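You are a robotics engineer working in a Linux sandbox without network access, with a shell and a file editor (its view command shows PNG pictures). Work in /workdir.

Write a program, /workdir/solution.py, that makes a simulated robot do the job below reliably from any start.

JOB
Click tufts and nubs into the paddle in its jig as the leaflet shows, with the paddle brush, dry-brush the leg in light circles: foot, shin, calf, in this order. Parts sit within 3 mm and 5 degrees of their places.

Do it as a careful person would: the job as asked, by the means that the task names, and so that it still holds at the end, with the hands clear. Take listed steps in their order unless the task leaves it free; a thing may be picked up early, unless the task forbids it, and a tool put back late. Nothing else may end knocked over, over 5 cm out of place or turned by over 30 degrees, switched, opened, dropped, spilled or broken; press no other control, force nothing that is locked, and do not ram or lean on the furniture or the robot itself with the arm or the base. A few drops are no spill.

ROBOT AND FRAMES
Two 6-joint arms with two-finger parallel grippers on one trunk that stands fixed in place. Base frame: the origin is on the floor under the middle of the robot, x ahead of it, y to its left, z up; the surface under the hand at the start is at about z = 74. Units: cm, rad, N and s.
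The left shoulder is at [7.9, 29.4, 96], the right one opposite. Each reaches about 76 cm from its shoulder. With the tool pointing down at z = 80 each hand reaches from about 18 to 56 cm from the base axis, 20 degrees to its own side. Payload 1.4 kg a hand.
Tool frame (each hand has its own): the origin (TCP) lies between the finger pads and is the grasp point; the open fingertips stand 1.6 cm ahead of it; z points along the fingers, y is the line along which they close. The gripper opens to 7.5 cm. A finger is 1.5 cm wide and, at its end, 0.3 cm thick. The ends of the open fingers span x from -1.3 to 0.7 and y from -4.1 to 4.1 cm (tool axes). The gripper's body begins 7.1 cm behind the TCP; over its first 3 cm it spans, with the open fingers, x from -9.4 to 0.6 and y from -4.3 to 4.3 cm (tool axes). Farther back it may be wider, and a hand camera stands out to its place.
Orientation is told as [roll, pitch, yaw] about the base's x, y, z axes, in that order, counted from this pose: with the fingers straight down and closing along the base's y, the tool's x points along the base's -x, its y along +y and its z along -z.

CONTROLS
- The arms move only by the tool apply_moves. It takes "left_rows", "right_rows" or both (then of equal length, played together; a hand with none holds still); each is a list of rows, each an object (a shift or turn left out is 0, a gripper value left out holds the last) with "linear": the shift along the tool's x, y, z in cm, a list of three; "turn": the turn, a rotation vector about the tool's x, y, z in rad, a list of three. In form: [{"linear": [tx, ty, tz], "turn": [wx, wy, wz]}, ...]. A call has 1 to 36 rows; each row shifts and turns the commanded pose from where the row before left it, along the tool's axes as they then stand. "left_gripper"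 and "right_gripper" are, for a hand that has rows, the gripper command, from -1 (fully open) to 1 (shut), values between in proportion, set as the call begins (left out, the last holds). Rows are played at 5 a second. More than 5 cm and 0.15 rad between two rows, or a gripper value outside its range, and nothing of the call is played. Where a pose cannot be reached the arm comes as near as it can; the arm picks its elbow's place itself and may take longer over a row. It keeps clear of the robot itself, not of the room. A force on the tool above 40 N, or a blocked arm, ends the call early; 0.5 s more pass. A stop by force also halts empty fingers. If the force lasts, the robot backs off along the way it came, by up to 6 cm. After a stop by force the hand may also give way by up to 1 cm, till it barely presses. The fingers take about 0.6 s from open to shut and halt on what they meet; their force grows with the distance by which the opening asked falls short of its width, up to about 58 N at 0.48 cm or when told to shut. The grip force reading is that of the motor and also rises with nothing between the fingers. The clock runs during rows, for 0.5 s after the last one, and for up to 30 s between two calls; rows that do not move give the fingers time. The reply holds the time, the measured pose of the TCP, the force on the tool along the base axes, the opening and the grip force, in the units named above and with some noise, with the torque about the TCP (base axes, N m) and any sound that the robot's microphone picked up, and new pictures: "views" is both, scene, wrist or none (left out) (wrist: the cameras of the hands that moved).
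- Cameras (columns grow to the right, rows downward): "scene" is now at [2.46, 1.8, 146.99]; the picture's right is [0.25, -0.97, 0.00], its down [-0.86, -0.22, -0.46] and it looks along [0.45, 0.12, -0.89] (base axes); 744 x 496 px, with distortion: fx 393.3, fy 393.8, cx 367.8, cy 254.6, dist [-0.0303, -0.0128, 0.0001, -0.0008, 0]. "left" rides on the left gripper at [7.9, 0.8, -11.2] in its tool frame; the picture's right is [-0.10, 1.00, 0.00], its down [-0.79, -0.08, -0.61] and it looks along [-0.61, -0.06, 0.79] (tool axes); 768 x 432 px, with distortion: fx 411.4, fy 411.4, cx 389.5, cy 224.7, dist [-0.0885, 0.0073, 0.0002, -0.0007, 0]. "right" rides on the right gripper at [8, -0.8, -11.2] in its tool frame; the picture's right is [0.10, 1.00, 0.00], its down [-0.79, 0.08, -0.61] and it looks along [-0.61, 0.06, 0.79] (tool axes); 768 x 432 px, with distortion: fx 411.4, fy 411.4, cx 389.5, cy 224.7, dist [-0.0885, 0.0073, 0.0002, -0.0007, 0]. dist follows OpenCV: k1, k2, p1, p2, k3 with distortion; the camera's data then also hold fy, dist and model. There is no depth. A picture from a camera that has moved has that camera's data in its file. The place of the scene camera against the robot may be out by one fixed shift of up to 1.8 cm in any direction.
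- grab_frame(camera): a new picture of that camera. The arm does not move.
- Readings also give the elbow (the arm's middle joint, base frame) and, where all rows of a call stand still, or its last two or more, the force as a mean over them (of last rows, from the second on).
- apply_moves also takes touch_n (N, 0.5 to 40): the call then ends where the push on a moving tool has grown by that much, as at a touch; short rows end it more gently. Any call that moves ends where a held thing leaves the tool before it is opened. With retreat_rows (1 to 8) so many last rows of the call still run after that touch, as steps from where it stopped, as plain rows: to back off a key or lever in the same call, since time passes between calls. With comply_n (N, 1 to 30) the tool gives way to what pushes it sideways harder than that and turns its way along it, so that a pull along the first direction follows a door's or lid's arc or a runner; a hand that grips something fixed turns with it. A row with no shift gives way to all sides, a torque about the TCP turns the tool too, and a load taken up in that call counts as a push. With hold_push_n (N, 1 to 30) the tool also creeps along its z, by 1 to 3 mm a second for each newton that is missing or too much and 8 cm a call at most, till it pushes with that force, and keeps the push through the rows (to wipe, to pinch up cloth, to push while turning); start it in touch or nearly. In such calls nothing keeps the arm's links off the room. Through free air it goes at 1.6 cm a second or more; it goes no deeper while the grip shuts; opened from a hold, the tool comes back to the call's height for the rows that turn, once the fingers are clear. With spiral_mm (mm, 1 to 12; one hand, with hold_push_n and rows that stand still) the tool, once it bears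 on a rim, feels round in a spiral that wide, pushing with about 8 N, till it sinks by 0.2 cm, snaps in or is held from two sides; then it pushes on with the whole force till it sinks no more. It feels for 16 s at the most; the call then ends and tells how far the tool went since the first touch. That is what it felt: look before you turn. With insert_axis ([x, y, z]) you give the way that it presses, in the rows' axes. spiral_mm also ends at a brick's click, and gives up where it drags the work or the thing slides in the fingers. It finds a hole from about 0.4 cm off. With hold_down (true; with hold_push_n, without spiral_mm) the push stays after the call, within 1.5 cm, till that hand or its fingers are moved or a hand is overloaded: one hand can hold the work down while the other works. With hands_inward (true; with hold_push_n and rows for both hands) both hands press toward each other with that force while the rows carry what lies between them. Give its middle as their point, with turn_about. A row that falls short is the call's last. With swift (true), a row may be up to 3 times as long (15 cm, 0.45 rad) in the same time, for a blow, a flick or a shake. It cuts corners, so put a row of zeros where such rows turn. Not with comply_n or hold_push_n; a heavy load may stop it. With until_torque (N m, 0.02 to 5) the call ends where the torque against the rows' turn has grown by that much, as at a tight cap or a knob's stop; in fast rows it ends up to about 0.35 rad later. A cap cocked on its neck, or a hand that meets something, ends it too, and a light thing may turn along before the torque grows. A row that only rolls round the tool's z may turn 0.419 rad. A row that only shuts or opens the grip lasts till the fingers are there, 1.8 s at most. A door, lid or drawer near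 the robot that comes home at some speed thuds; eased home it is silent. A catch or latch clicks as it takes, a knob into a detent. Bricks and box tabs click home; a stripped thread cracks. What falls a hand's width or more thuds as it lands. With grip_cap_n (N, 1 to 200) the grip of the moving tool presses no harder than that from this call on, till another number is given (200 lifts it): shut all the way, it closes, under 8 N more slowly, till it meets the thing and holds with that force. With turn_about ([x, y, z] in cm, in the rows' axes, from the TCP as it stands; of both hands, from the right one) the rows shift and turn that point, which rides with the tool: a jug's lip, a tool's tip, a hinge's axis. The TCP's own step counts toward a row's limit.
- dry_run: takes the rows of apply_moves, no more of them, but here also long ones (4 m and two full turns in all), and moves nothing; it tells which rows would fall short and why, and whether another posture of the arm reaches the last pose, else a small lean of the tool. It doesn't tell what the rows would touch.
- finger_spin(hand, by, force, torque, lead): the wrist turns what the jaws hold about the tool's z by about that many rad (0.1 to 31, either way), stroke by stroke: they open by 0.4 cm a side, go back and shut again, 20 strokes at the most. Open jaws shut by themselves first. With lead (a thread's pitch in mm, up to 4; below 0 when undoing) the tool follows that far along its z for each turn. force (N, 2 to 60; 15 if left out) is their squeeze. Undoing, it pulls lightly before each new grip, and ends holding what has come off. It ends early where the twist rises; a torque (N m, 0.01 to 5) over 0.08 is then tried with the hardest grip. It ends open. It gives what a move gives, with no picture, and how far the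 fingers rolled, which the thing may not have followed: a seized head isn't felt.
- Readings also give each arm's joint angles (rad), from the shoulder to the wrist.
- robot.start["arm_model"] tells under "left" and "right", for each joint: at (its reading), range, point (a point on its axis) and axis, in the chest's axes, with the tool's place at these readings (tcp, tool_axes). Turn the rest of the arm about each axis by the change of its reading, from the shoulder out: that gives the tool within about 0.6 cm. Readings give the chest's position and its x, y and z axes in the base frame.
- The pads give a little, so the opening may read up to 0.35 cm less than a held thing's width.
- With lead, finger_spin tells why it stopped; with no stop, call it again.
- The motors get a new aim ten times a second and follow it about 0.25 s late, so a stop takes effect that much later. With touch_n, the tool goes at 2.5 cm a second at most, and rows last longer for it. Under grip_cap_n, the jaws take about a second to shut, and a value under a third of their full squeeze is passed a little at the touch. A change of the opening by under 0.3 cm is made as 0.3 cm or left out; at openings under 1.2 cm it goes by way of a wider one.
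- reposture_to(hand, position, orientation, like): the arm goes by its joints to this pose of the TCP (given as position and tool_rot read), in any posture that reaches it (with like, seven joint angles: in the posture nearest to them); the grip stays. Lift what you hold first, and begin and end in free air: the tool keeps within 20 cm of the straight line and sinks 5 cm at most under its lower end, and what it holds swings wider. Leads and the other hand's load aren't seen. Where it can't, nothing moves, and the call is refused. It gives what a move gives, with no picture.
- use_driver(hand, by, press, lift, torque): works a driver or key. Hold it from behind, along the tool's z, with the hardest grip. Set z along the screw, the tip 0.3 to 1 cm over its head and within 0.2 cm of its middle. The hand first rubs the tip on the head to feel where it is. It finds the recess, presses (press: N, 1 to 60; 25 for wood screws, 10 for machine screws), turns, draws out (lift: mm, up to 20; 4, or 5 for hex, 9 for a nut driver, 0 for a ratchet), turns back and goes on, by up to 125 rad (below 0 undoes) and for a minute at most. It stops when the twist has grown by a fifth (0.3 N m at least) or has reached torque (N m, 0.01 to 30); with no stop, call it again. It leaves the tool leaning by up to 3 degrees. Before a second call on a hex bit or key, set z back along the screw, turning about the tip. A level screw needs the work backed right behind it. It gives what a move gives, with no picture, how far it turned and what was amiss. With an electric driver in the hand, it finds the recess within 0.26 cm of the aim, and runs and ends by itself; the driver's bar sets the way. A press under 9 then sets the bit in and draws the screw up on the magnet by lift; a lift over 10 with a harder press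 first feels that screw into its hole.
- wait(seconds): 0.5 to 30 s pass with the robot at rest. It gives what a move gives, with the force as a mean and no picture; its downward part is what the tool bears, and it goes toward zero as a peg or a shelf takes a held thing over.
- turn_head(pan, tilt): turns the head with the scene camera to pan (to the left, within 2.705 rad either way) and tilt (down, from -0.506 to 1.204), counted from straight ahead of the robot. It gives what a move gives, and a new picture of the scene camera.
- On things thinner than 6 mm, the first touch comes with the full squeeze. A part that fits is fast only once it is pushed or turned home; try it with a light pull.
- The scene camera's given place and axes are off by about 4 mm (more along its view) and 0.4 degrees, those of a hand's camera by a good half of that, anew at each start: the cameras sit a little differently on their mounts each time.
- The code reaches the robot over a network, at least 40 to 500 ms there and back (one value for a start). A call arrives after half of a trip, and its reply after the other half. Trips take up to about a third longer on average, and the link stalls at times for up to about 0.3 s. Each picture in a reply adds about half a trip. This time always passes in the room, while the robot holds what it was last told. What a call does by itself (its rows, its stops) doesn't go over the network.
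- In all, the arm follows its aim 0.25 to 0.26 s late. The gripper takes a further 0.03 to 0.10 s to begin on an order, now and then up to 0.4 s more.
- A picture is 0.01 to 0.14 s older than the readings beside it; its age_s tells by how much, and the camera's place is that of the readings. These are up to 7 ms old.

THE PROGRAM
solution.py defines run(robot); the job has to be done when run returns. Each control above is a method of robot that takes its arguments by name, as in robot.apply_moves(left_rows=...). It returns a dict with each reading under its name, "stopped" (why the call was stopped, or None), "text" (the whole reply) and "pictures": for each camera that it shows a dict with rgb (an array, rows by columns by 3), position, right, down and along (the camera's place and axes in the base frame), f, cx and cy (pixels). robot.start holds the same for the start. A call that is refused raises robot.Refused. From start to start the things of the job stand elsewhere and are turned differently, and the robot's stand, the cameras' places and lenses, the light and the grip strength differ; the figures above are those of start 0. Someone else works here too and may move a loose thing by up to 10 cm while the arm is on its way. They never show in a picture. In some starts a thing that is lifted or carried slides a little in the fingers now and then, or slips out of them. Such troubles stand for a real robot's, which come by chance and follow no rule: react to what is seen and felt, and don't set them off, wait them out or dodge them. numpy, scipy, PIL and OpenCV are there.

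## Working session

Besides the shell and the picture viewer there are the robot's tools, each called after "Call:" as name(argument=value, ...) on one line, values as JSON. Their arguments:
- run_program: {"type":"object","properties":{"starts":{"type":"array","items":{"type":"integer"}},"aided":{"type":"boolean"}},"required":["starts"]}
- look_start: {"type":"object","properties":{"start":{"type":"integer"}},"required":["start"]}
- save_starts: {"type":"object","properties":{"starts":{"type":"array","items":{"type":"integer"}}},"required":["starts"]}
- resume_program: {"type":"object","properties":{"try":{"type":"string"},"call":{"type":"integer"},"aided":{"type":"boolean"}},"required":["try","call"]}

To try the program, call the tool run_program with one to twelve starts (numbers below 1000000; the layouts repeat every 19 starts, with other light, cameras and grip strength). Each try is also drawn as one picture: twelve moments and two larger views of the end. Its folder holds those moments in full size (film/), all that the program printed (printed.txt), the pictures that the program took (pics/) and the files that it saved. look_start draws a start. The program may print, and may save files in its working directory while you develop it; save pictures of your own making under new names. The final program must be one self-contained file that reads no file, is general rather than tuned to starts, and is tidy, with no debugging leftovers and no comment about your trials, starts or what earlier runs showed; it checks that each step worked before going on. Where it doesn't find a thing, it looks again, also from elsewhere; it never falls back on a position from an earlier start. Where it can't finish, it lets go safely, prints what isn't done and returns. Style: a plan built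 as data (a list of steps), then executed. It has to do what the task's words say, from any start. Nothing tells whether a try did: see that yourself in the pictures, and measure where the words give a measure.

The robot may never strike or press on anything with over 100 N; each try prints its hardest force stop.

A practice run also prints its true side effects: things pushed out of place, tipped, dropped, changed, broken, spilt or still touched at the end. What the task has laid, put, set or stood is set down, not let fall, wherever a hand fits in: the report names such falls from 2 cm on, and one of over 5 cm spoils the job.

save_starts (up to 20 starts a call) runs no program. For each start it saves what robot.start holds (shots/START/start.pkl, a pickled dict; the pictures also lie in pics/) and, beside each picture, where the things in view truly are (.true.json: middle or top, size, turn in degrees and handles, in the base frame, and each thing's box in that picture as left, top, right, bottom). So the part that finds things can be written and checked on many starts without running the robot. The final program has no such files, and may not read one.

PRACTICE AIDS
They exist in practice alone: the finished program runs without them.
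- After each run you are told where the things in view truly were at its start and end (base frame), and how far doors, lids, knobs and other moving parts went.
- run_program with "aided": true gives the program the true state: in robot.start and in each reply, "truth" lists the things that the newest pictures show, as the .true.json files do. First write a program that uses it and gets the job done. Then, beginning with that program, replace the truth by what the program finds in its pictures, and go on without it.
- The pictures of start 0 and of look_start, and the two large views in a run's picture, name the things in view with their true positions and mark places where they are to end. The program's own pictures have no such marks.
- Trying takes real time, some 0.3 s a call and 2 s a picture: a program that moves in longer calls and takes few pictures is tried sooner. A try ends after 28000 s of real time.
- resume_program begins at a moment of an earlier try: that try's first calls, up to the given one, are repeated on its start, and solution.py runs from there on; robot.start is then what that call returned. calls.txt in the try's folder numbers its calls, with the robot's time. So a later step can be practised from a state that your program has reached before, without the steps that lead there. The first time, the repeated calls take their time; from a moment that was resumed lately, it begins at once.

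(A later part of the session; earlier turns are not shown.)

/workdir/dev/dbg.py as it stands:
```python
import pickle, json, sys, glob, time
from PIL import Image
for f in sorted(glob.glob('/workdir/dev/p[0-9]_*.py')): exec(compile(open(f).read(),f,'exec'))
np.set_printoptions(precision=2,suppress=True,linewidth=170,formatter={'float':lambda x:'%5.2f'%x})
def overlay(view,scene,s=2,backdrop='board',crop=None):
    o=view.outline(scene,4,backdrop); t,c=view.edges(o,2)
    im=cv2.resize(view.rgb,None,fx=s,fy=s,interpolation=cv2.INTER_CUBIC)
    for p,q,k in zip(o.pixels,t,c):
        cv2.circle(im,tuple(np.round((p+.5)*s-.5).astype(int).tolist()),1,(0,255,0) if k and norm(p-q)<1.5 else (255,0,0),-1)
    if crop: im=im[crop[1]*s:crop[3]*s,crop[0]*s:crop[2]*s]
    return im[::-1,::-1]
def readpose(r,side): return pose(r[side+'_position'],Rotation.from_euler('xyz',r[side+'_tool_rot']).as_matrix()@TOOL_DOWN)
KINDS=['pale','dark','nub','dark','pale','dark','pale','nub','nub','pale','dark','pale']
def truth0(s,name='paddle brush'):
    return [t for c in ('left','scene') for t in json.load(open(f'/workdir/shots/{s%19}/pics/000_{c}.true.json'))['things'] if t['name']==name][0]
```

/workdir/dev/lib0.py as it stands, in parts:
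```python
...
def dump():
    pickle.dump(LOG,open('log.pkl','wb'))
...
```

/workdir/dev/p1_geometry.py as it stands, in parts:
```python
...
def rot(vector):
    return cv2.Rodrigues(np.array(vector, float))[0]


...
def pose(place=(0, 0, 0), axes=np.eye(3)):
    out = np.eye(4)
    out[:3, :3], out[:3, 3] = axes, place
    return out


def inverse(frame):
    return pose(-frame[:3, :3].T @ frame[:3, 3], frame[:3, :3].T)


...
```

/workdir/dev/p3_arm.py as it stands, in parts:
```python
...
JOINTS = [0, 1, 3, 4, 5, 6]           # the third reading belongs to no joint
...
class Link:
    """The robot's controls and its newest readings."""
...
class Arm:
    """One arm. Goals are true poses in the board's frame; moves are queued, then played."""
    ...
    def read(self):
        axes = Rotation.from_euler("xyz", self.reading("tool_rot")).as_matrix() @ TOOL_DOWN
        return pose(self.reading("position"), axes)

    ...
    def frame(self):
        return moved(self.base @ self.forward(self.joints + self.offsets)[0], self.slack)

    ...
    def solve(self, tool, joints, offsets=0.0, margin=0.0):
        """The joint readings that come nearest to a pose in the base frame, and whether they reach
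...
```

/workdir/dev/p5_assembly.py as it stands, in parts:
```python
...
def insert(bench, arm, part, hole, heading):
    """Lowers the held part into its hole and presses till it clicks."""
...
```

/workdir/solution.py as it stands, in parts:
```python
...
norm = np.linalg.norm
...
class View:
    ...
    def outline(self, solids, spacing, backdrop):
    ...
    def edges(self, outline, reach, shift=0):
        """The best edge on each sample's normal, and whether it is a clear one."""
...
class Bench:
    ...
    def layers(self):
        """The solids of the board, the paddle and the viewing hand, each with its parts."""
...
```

View /workdir/v/a.png

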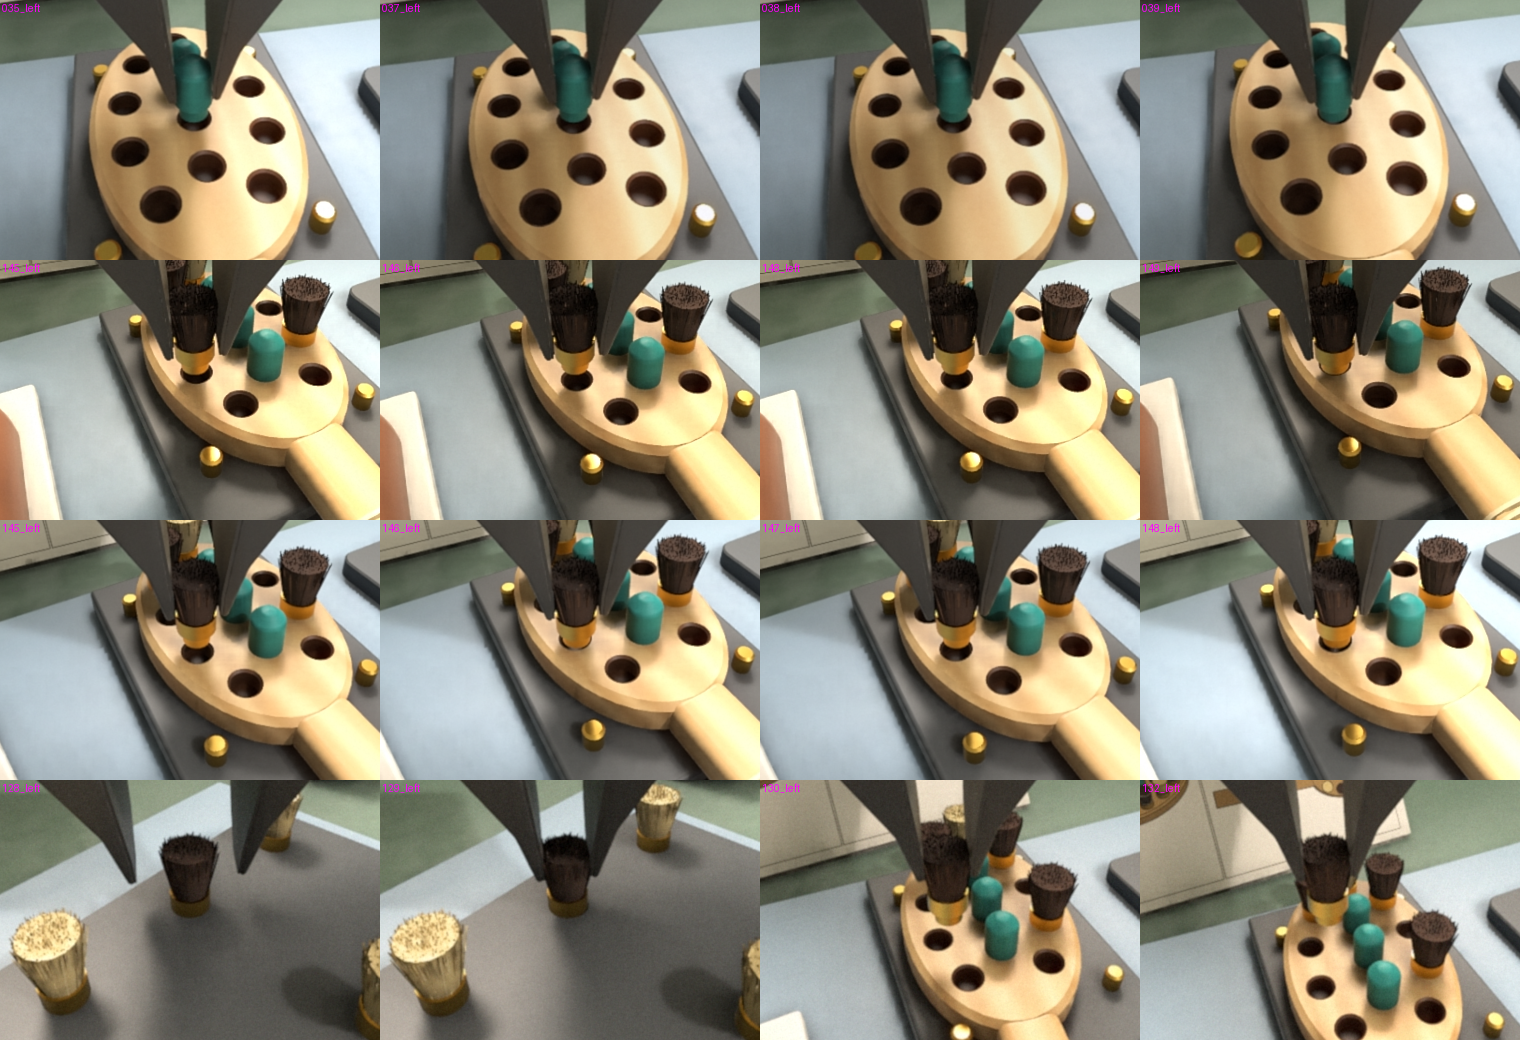

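```bash
cd /workdir && cat > dev/jl.py <<'E'
exec(open('/workdir/dev/dbg.py').read())
def joints_log(run,side='left'):
    L=pickle.load(open(f'/workdir/runs/{run}/log.pkl','rb'))
    class R: start=pickle.load(open('/workdir/shots/0/start.pkl','rb'))
    R.start={**L[0][2],'pictures':R.start['pictures']}
    A=Arm(Link(R),side); cmd=A.read; out=[]
    for i,(c,k,r) in enumerate(L):
        if side+'_rows' not in k: continue
        q=np.array(r[side+'_joint angles'])[JOINTS]; rd=readpose(r,side); path=[]
        for row in k[side+'_rows']:
            cmd=cmd@pose(row['linear'],rot(row.get('turn',[0,0,0]))); path.append(cmd)
        if r['stopped'] or 'now the measured' in r['text']: cmd=rd
        out.append(dict(i=i,q=A.solve(rd,q)[0],qr=q,qc=A.solve(cmd,q)[0],cmd=cmd,read=rd,F=np.array(r[side+'_ft_force']),r=r,path=path))
    return A,out
if __name__=='__main__' and len(sys.argv)>1:
    A,O=joints_log(sys.argv[1]); m=lambda v:str(np.round(v*1000).astype(int))
    for p,o in zip(O,O[1:]):
        if int(sys.argv[2])<=o['i']<=int(sys.argv[3]):
            print(o['i'],'q3 %.2f'%o['q'][2],'dcmd',m(o['qc']-p['qc']),'dq',m(o['qr']-p['qr']),'lag',m(o['qc']-o['q']),'ik-rd',m((o['q']-o['qr'])[1:4]),'e',o['read'][:3,3]-o['cmd'][:3,3],o['r']['pictures'].get('left',{}).get('age_s'))
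E
python3 dev/jl.py 008_start4 99 116 | sed 's/  */ /g'; python3 dev/jl.py 008_start15 31 35| sed 's/  */ /g'
```

```text
99 q3 1.77 dcmd [0 0 0 0 0 0] dq [-4 0 0 0 -4 0] lag [ 5 8 -1 -1 6 2] ik-rd [0 0 1] e [ 0.09 0.09 0.28] None
100 q3 1.70 dcmd [ 0 -74 -81 155 0 0] dq [ 4 -61 -78 143 0 0] lag [ 1 -3 -7 14 6 1] ik-rd [-2 3 -2] e [ 0.05 -0.06 -0.25] 0.049
101 q3 0.76 dcmd [ 334 621 -948 342 -14 1] dq [ 335 607 -939 358 -7 11] lag [ 0 10 -17 0 -4 -9] ik-rd [-1 5 -4] e [-0.21 0.22 0.01] 0.047
102 q3 0.66 dcmd [ -1 80 -89 9 0 -1] dq [ -2 77 -93 -2 0 -2] lag [ 0 10 -6 4 -3 -9] ik-rd [ 2 -2 3] e [ 0.08 -0.04 0.38] 0.034
103 q3 0.69 dcmd [ 0 -11 40 -29 0 0] dq [ 0 3 32 -8 0 0] lag [ -1 -5 2 -16 -4 -9] ik-rd [ 2 -3 2] e [-0.29 0.28 -0.28] 0.025
104 q3 0.62 dcmd [ 0 34 -97 63 0 0] dq [ 0 18 -86 40 0 0] lag [ 0 17 -21 15 -3 -9] ik-rd [-4 10 -6] e [ 0.08 -0.07 0.39] 0.036
105 q3 0.67 dcmd [ 0 -25 80 -55 0 0] dq [ 2 -4 61 -30 0 0] lag [ -2 -7 5 -16 -5 -10] ik-rd [ 0 3 -1] e [-0.29 0.21 -0.31] 0.027
106 q3 0.68 dcmd [0 0 0 0 0 0] dq [ 0 -14 11 -3 0 0] lag [ -2 7 -6 -12 -4 -9] ik-rd [-1 3 -1] e [-0.30 0.19 0.14] 0.018
107 q3 1.87 dcmd [-448 -769 1196 -480 -5 3] dq [-456 -769 1187 -479 -2 -4] lag [ 5 6 8 -15 -4 -1] ik-rd [ 0 -2 1] e [ 0.07 0.29 0.36] 0.03
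108 q3 1.94 dcmd [ 9 25 74 -54 4 -2] dq [ 9 28 75 -54 0 2] lag [ 6 5 4 -13 -1 -5] ik-rd [-1 1 -1] e [-0.02 0.27 0.21] 0.032
109 q3 1.88 dcmd [ -3 25 -63 38 -1 -3] dq [ -2 26 -60 21 -1 -2] lag [ 5 2 2 3 -1 -7] ik-rd [1 0 0] e [ 0.23 0.13 0.16] 0.046
110 q3 1.89 dcmd [-2 -6 10 -4 -1 -2] dq [-1 -2 4 0 0 0] lag [ 5 -1 6 -1 -2 -9] ik-rd [0 1 0] e [ 0.24 0.12 0.13] 0.047
111 q3 1.90 dcmd [-2 -2 2 0 -1 -2] dq [-2 0 10 2 0 -5] lag [ 3 -3 0 -2 -4 -8] ik-rd [-1 0 -1] e [-0.04 0.16 -0.12] 0.048
112 q3 1.89 dcmd [ -2 3 -17 14 -1 -2] dq [ -2 0 -12 2 0 -2] lag [ 3 1 -7 11 -5 -6] ik-rd [-1 2 -2] e [ 0.05 0.16 -0.11] 0.026
113 q3 1.89 dcmd [ -1 14 14 -29 0 -1] dq [ 2 7 9 -9 0 0] lag [ 0 8 0 -10 -6 -7] ik-rd [-1 0 0] e [-0.12 0.10 0.25] 0.049
114 q3 1.88 dcmd [ -2 -15 -19 33 -1 -2] dq [ -4 -5 -14 14 0 -3] lag [ 2 -3 -6 10 -4 -5] ik-rd [ 0 1 -1] e [ 0.02 0.12 -0.21] 0.04
115 q3 1.88 dcmd [ 0 -5 -1 6 0 0] dq [ 0 -5 -4 7 0 0] lag [ 3 -3 -3 10 -3 -4] ik-rd [ 0 1 -2] e [ 0.14 0.11 -0.13] 0.031
116 q3 1.88 dcmd [ 0 0 8 -8 0 0] dq [ 0 0 5 -2 0 0] lag [ 3 -3 2 0 -3 -4] ik-rd [ 0 -1 2] e [ 0.09 0.14 -0.05] 0.032
31 q3 1.55 dcmd [0 0 0 0 0 0] dq [ 0 -1 7 -2 -1 -2] lag [-1 7 -7 0 1 1] ik-rd [ 0 -1 2] e [-0.15 -0.01 0.12] None
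32 q3 1.47 dcmd [ 0 -65 -81 145 0 0] dq [ 0 -55 -80 134 0 0] lag [-1 -2 -8 12 0 1] ik-rd [0 0 2] e [ 0.00 -0.03 -0.28] 0.048
33 q3 0.66 dcmd [ 558 512 -793 242 -44 -235] dq [ 559 512 -796 273 -41 -225] lag [ -1 -6 3 -23 -3 -8] ik-rd [ 4 -8 6] e [-0.42 0.40 -0.41] 0.02
34 q3 0.56 dcmd [ -2 73 -112 -42 -7 -10] dq [ -2 71 -117 -61 0 -9] lag [ -1 2 -3 3 -9 -11] ik-rd [-2 3 -2] e [ 0.03 -0.01 0.02] 0.027
35 q3 0.31 dcmd [ 5 272 -240 256 -4 -2] dq [ 4 285 -267 272 -14 -11] lag [0 0 0 0 0 0] ik-rd [-13 26 -14] e [ 0.00 0.00 0.00] 0.02
```

```bash
cd /workdir && cat > dev/replay.py <<'E'
"""load(run) -> log with pictures; replay(run, upto) -> (namespace, bench) state just after call #upto was processed (old code of that run)."""
import pickle, glob, json, numpy as np, sys, time
from PIL import Image
class Lazy(dict):
    def __missing__(s,k):
        if k!='rgb': raise KeyError(k)
        return np.array(Image.open(s['file']).convert('RGB'))
def load(run):
    d=f'/workdir/runs/{run}'; L=pickle.load(open(d+'/log.pkl','rb'))
    F={c:sorted(glob.glob(f'{d}/pics/*_{c}.png')) for c in ('left','right','scene')}
    for c,k,r in L:
        for cam in r['pictures']: r['pictures'][cam]=Lazy(r['pictures'][cam],file=F[cam].pop(0) if F[cam] else None)
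    return L
class Stop(BaseException): pass
class Replay:
    class Refused(Exception): pass
    def __init__(s,L,upto,hook=None): s.L,s.i,s.upto,s.start,s.hook=L,0,upto,L[0][2],hook
    def __getattr__(s,n):
        def f(**k):
            if s.hook: s.hook(s.i)
            if s.i>=min(s.upto,len(s.L)-1): raise Stop
            s.i+=1; return s.L[s.i][2]
        return f
def replay(run,upto=9999,code=None,hook=None):
    G={}; exec(compile(open(code or f'/workdir/runs/{run}/solution.py').read(),code or f'/workdir/runs/{run}/solution.py','exec'),G)
    try: G['run'](Replay(load(run),upto,hook and (lambda i:hook(i,G))))
    except Stop: pass
    return G,G['_B'][0]
def draw(G,b,solids=None,s=2,crop=(140,0,640,300)):
    import cv2
    v=b.view; scene=G['placed'](solids or sum(b.layers(),[]),G['inverse'](b.viewer.camera))
    o=v.outline(scene,4,'board'); t,c=v.edges(o,2)
    im=cv2.resize(v.rgb,None,fx=s,fy=s,interpolation=cv2.INTER_CUBIC)
    for p,q,k in zip(o.pixels,t,c):
        cv2.circle(im,tuple(np.round((p+.5)*s-.5).astype(int).tolist()),1,(0,255,0) if k and np.linalg.norm(p-q)<1.5 else (255,0,0),-1)
    return im[int(crop[1]*s):int(crop[3]*s),int(crop[0]*s):int(crop[2]*s)][::-1,::-1]
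def sheet(ims,cols=2,out='/workdir/v/a.png'):
    while len(ims)%cols: ims=ims+[ims[0]*0]
    Image.fromarray(np.vstack([np.hstack(ims[i:i+cols]) for i in range(0,len(ims),cols)])).save(out)
if __name__=='__main__':   # replay.py cols scale crop|full run:call,call ...
    cols,sc=int(sys.argv[1]),float(sys.argv[2]); crop=(0,0,768,432) if sys.argv[3]=='full' else tuple(map(int,sys.argv[3].split(','))); ims=[]
    for a in sys.argv[4:]:
        run,c=a.split(':'); c=list(map(int,c.split(',')))
        replay(run,max(c),hook=lambda i,G: i in c and ims.append(draw(G,G['_B'][0],None,sc,crop)))
    sheet(ims,cols)
E
time python3 dev/replay.py 2 2 200,0,560,250 008_start4:107,108 008_start22:20,24
```

```text
real	0m17.517s
user	0m17.045s
sys	0m0.546s
```

View /workdir/v/a.png

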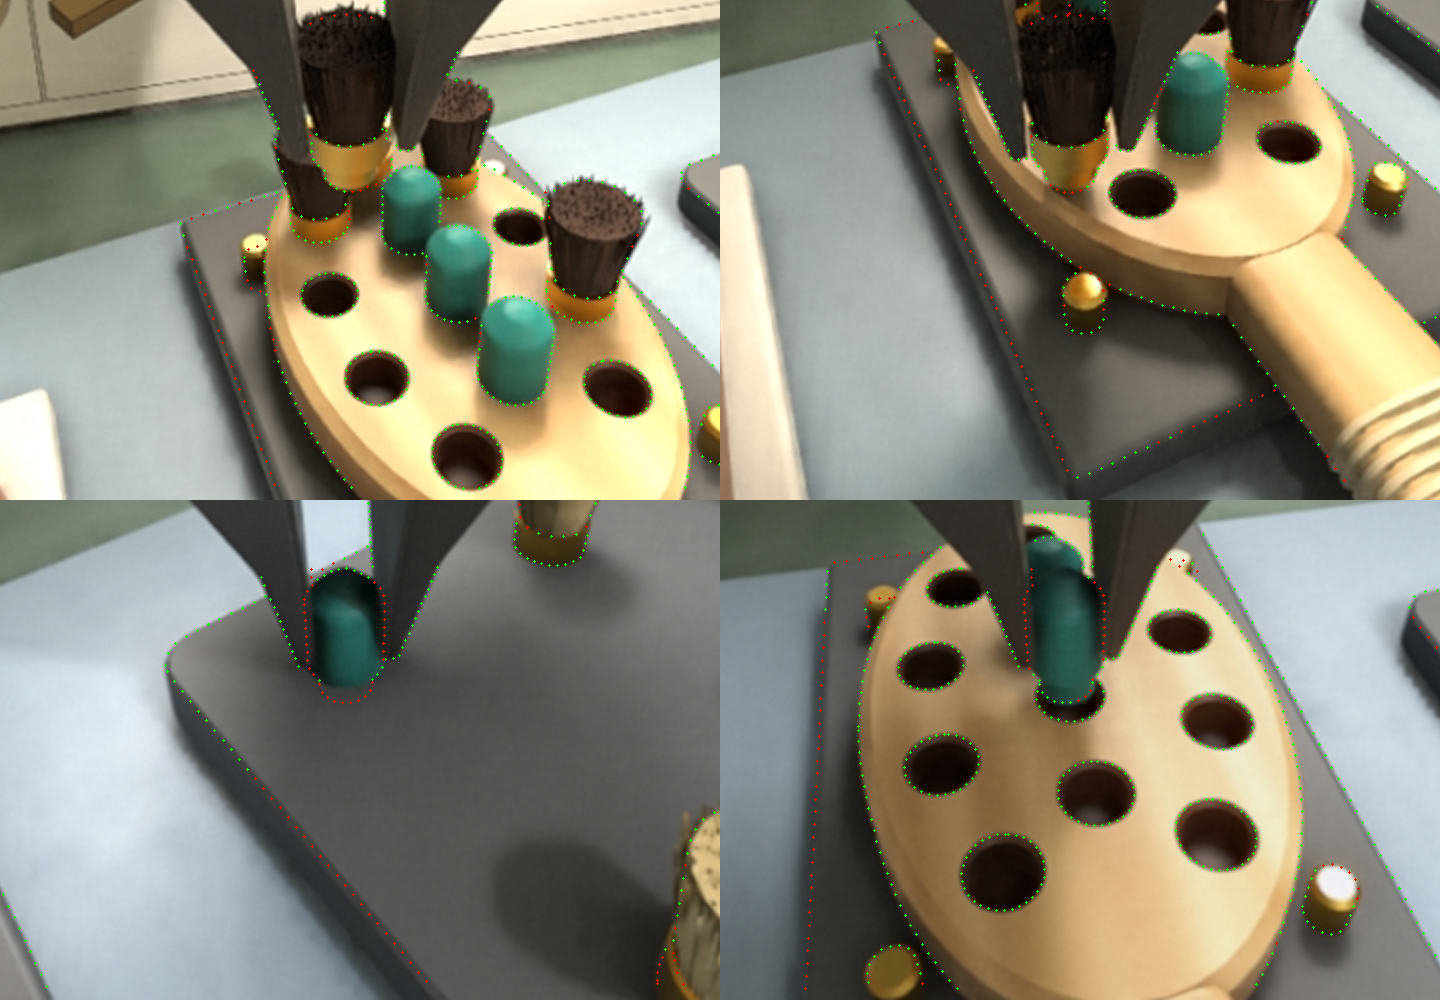

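```bash
cd /workdir && cat > dev/t7.py <<'E'
import sys; sys.argv=sys.argv[:1]
exec(open('dev/jl.py').read()); sys.path.insert(0,'dev'); from replay import *
D={}
for run in ('008_start4','008_start15','008_start8','008_start17','008_start12','008_start1'):
    S={}
    def hook(i,G):
        b=G['_B'][0]
        if 'left' in b.link.reply['pictures'] and b.left.seen_from is not None and norm(b.left.frame[:3,3]-b.left.seen_from)<1e-3: S[i]=b.left.frame
    G,b=replay(run,hook=hook); A,O=joints_log(run)
    for o in O:
        o.pop('r')
        if o['i'] in S: o['seen']=S[o['i']]; o['qt']=A.solve(inverse(b.left.base)@S[o['i']],o['q'])[0]
    D[run]=(O,b.left.base); print(run,b.left.offsets*57,b.left.base[:3,3])
pickle.dump(D,open('dev/j.pkl','wb'))
E
python3 dev/t7.py; cat > dev/t8.py <<'E'
exec(open('dev/dbg.py').read())
D=pickle.load(open('dev/j.pkl','rb'))
def plot(series,W=1500,H=170):
    im=np.full((H,W,3),255,np.uint8); cv2.line(im,(0,H//2),(W,H//2),(200,200,200))
    for k in (-60,-30,30,60): cv2.line(im,(0,H//2+k),(W,H//2+k),(235,235,235))
    for x,y,c in series:
        P=np.c_[np.array(x)*9,H//2-np.array(y)].astype(np.int32); cv2.polylines(im,[P],False,c,1,cv2.LINE_AA)
        for p in P: cv2.circle(im,tuple(p.tolist()),2,c,-1)
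    return im
I=[]
for run,(O,base) in D.items():
    O=[o for o in O if 'qt' in o]; x=[o['i'] for o in O]
    d=np.array([o['qt']-o['q'] for o in O]); p=d[:,1:4].sum(1); p-=np.median(p)
    z=np.array([(o['seen']-base@o['read'])[2,3] for o in O]); z-=np.median(z)
    I.append(plot([(x,p*57*30,(255,0,0)),(x,z*30,(0,150,0)),(x,[(o['q'][2]-1.4)*80 for o in O],(0,0,255))]))
Image.fromarray(np.vstack(I)).save('v/a.png')
E
python3 dev/t8.py
```

```text
Could not click a dark part into the third left hole: the peg doesn't find its hole.
Not done: click a dark part into the third left hole; click a pale part into the second right hole; click a pale part into the second left hole; click a pale part into the fourth right hole; click a pale part into the fourth left hole.
008_start4 [0.30 1.09 0.44 4.52 -0.07 2.17] [-43.84 -15.03 0.37]
Could not click a nub part into the middle near hole: the hand camera doesn't find the board.
Not done: click a nub part into the middle near hole; click a pale part into the tip hole; click a dark part into the first right hole; click a dark part into the first left hole; click a dark part into the third right hole; click a dark part into the third left hole; click a pale part into the second right hole; click a pale part into the second left hole; click a pale part into the fourth right hole; click a pale part into the fourth left hole.
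008_start15 [0.45 2.48 -0.22 9.27 2.89 -1.05] [-48.78 -15.41 0.45]
Done.
008_start8 [0.01 0.04 0.29 -1.08 1.48 1.35] [-51.84 -25.43 0.35]
Could not click a dark part into the third left hole: the peg doesn't find its hole.
Not done: click a dark part into the third left hole; click a pale part into the second right hole; click a pale part into the second left hole; click a pale part into the fourth right hole; click a pale part into the fourth left hole.
008_start17 [-1.07 0.88 0.24 -0.67 -0.83 0.73] [-51.49 -10.42 0.66]
NO CLICK
Could not click a dark part into the third left hole: the hand camera doesn't find the board.
Not done: click a dark part into the third left hole; click a pale part into the second right hole; click a pale part into the second left hole; click a pale part into the fourth right hole; click a pale part into the fourth left hole.
008_start12 [0.22 -0.15 -0.01 -2.87 0.02 1.80] [-47.83 -15.36 0.02]
NO CLICK
NO CLICK
Done.
008_start1 [-0.56 1.04 -0.68 2.02 -0.83 0.29] [-55.79 -20.40 0.24]
```

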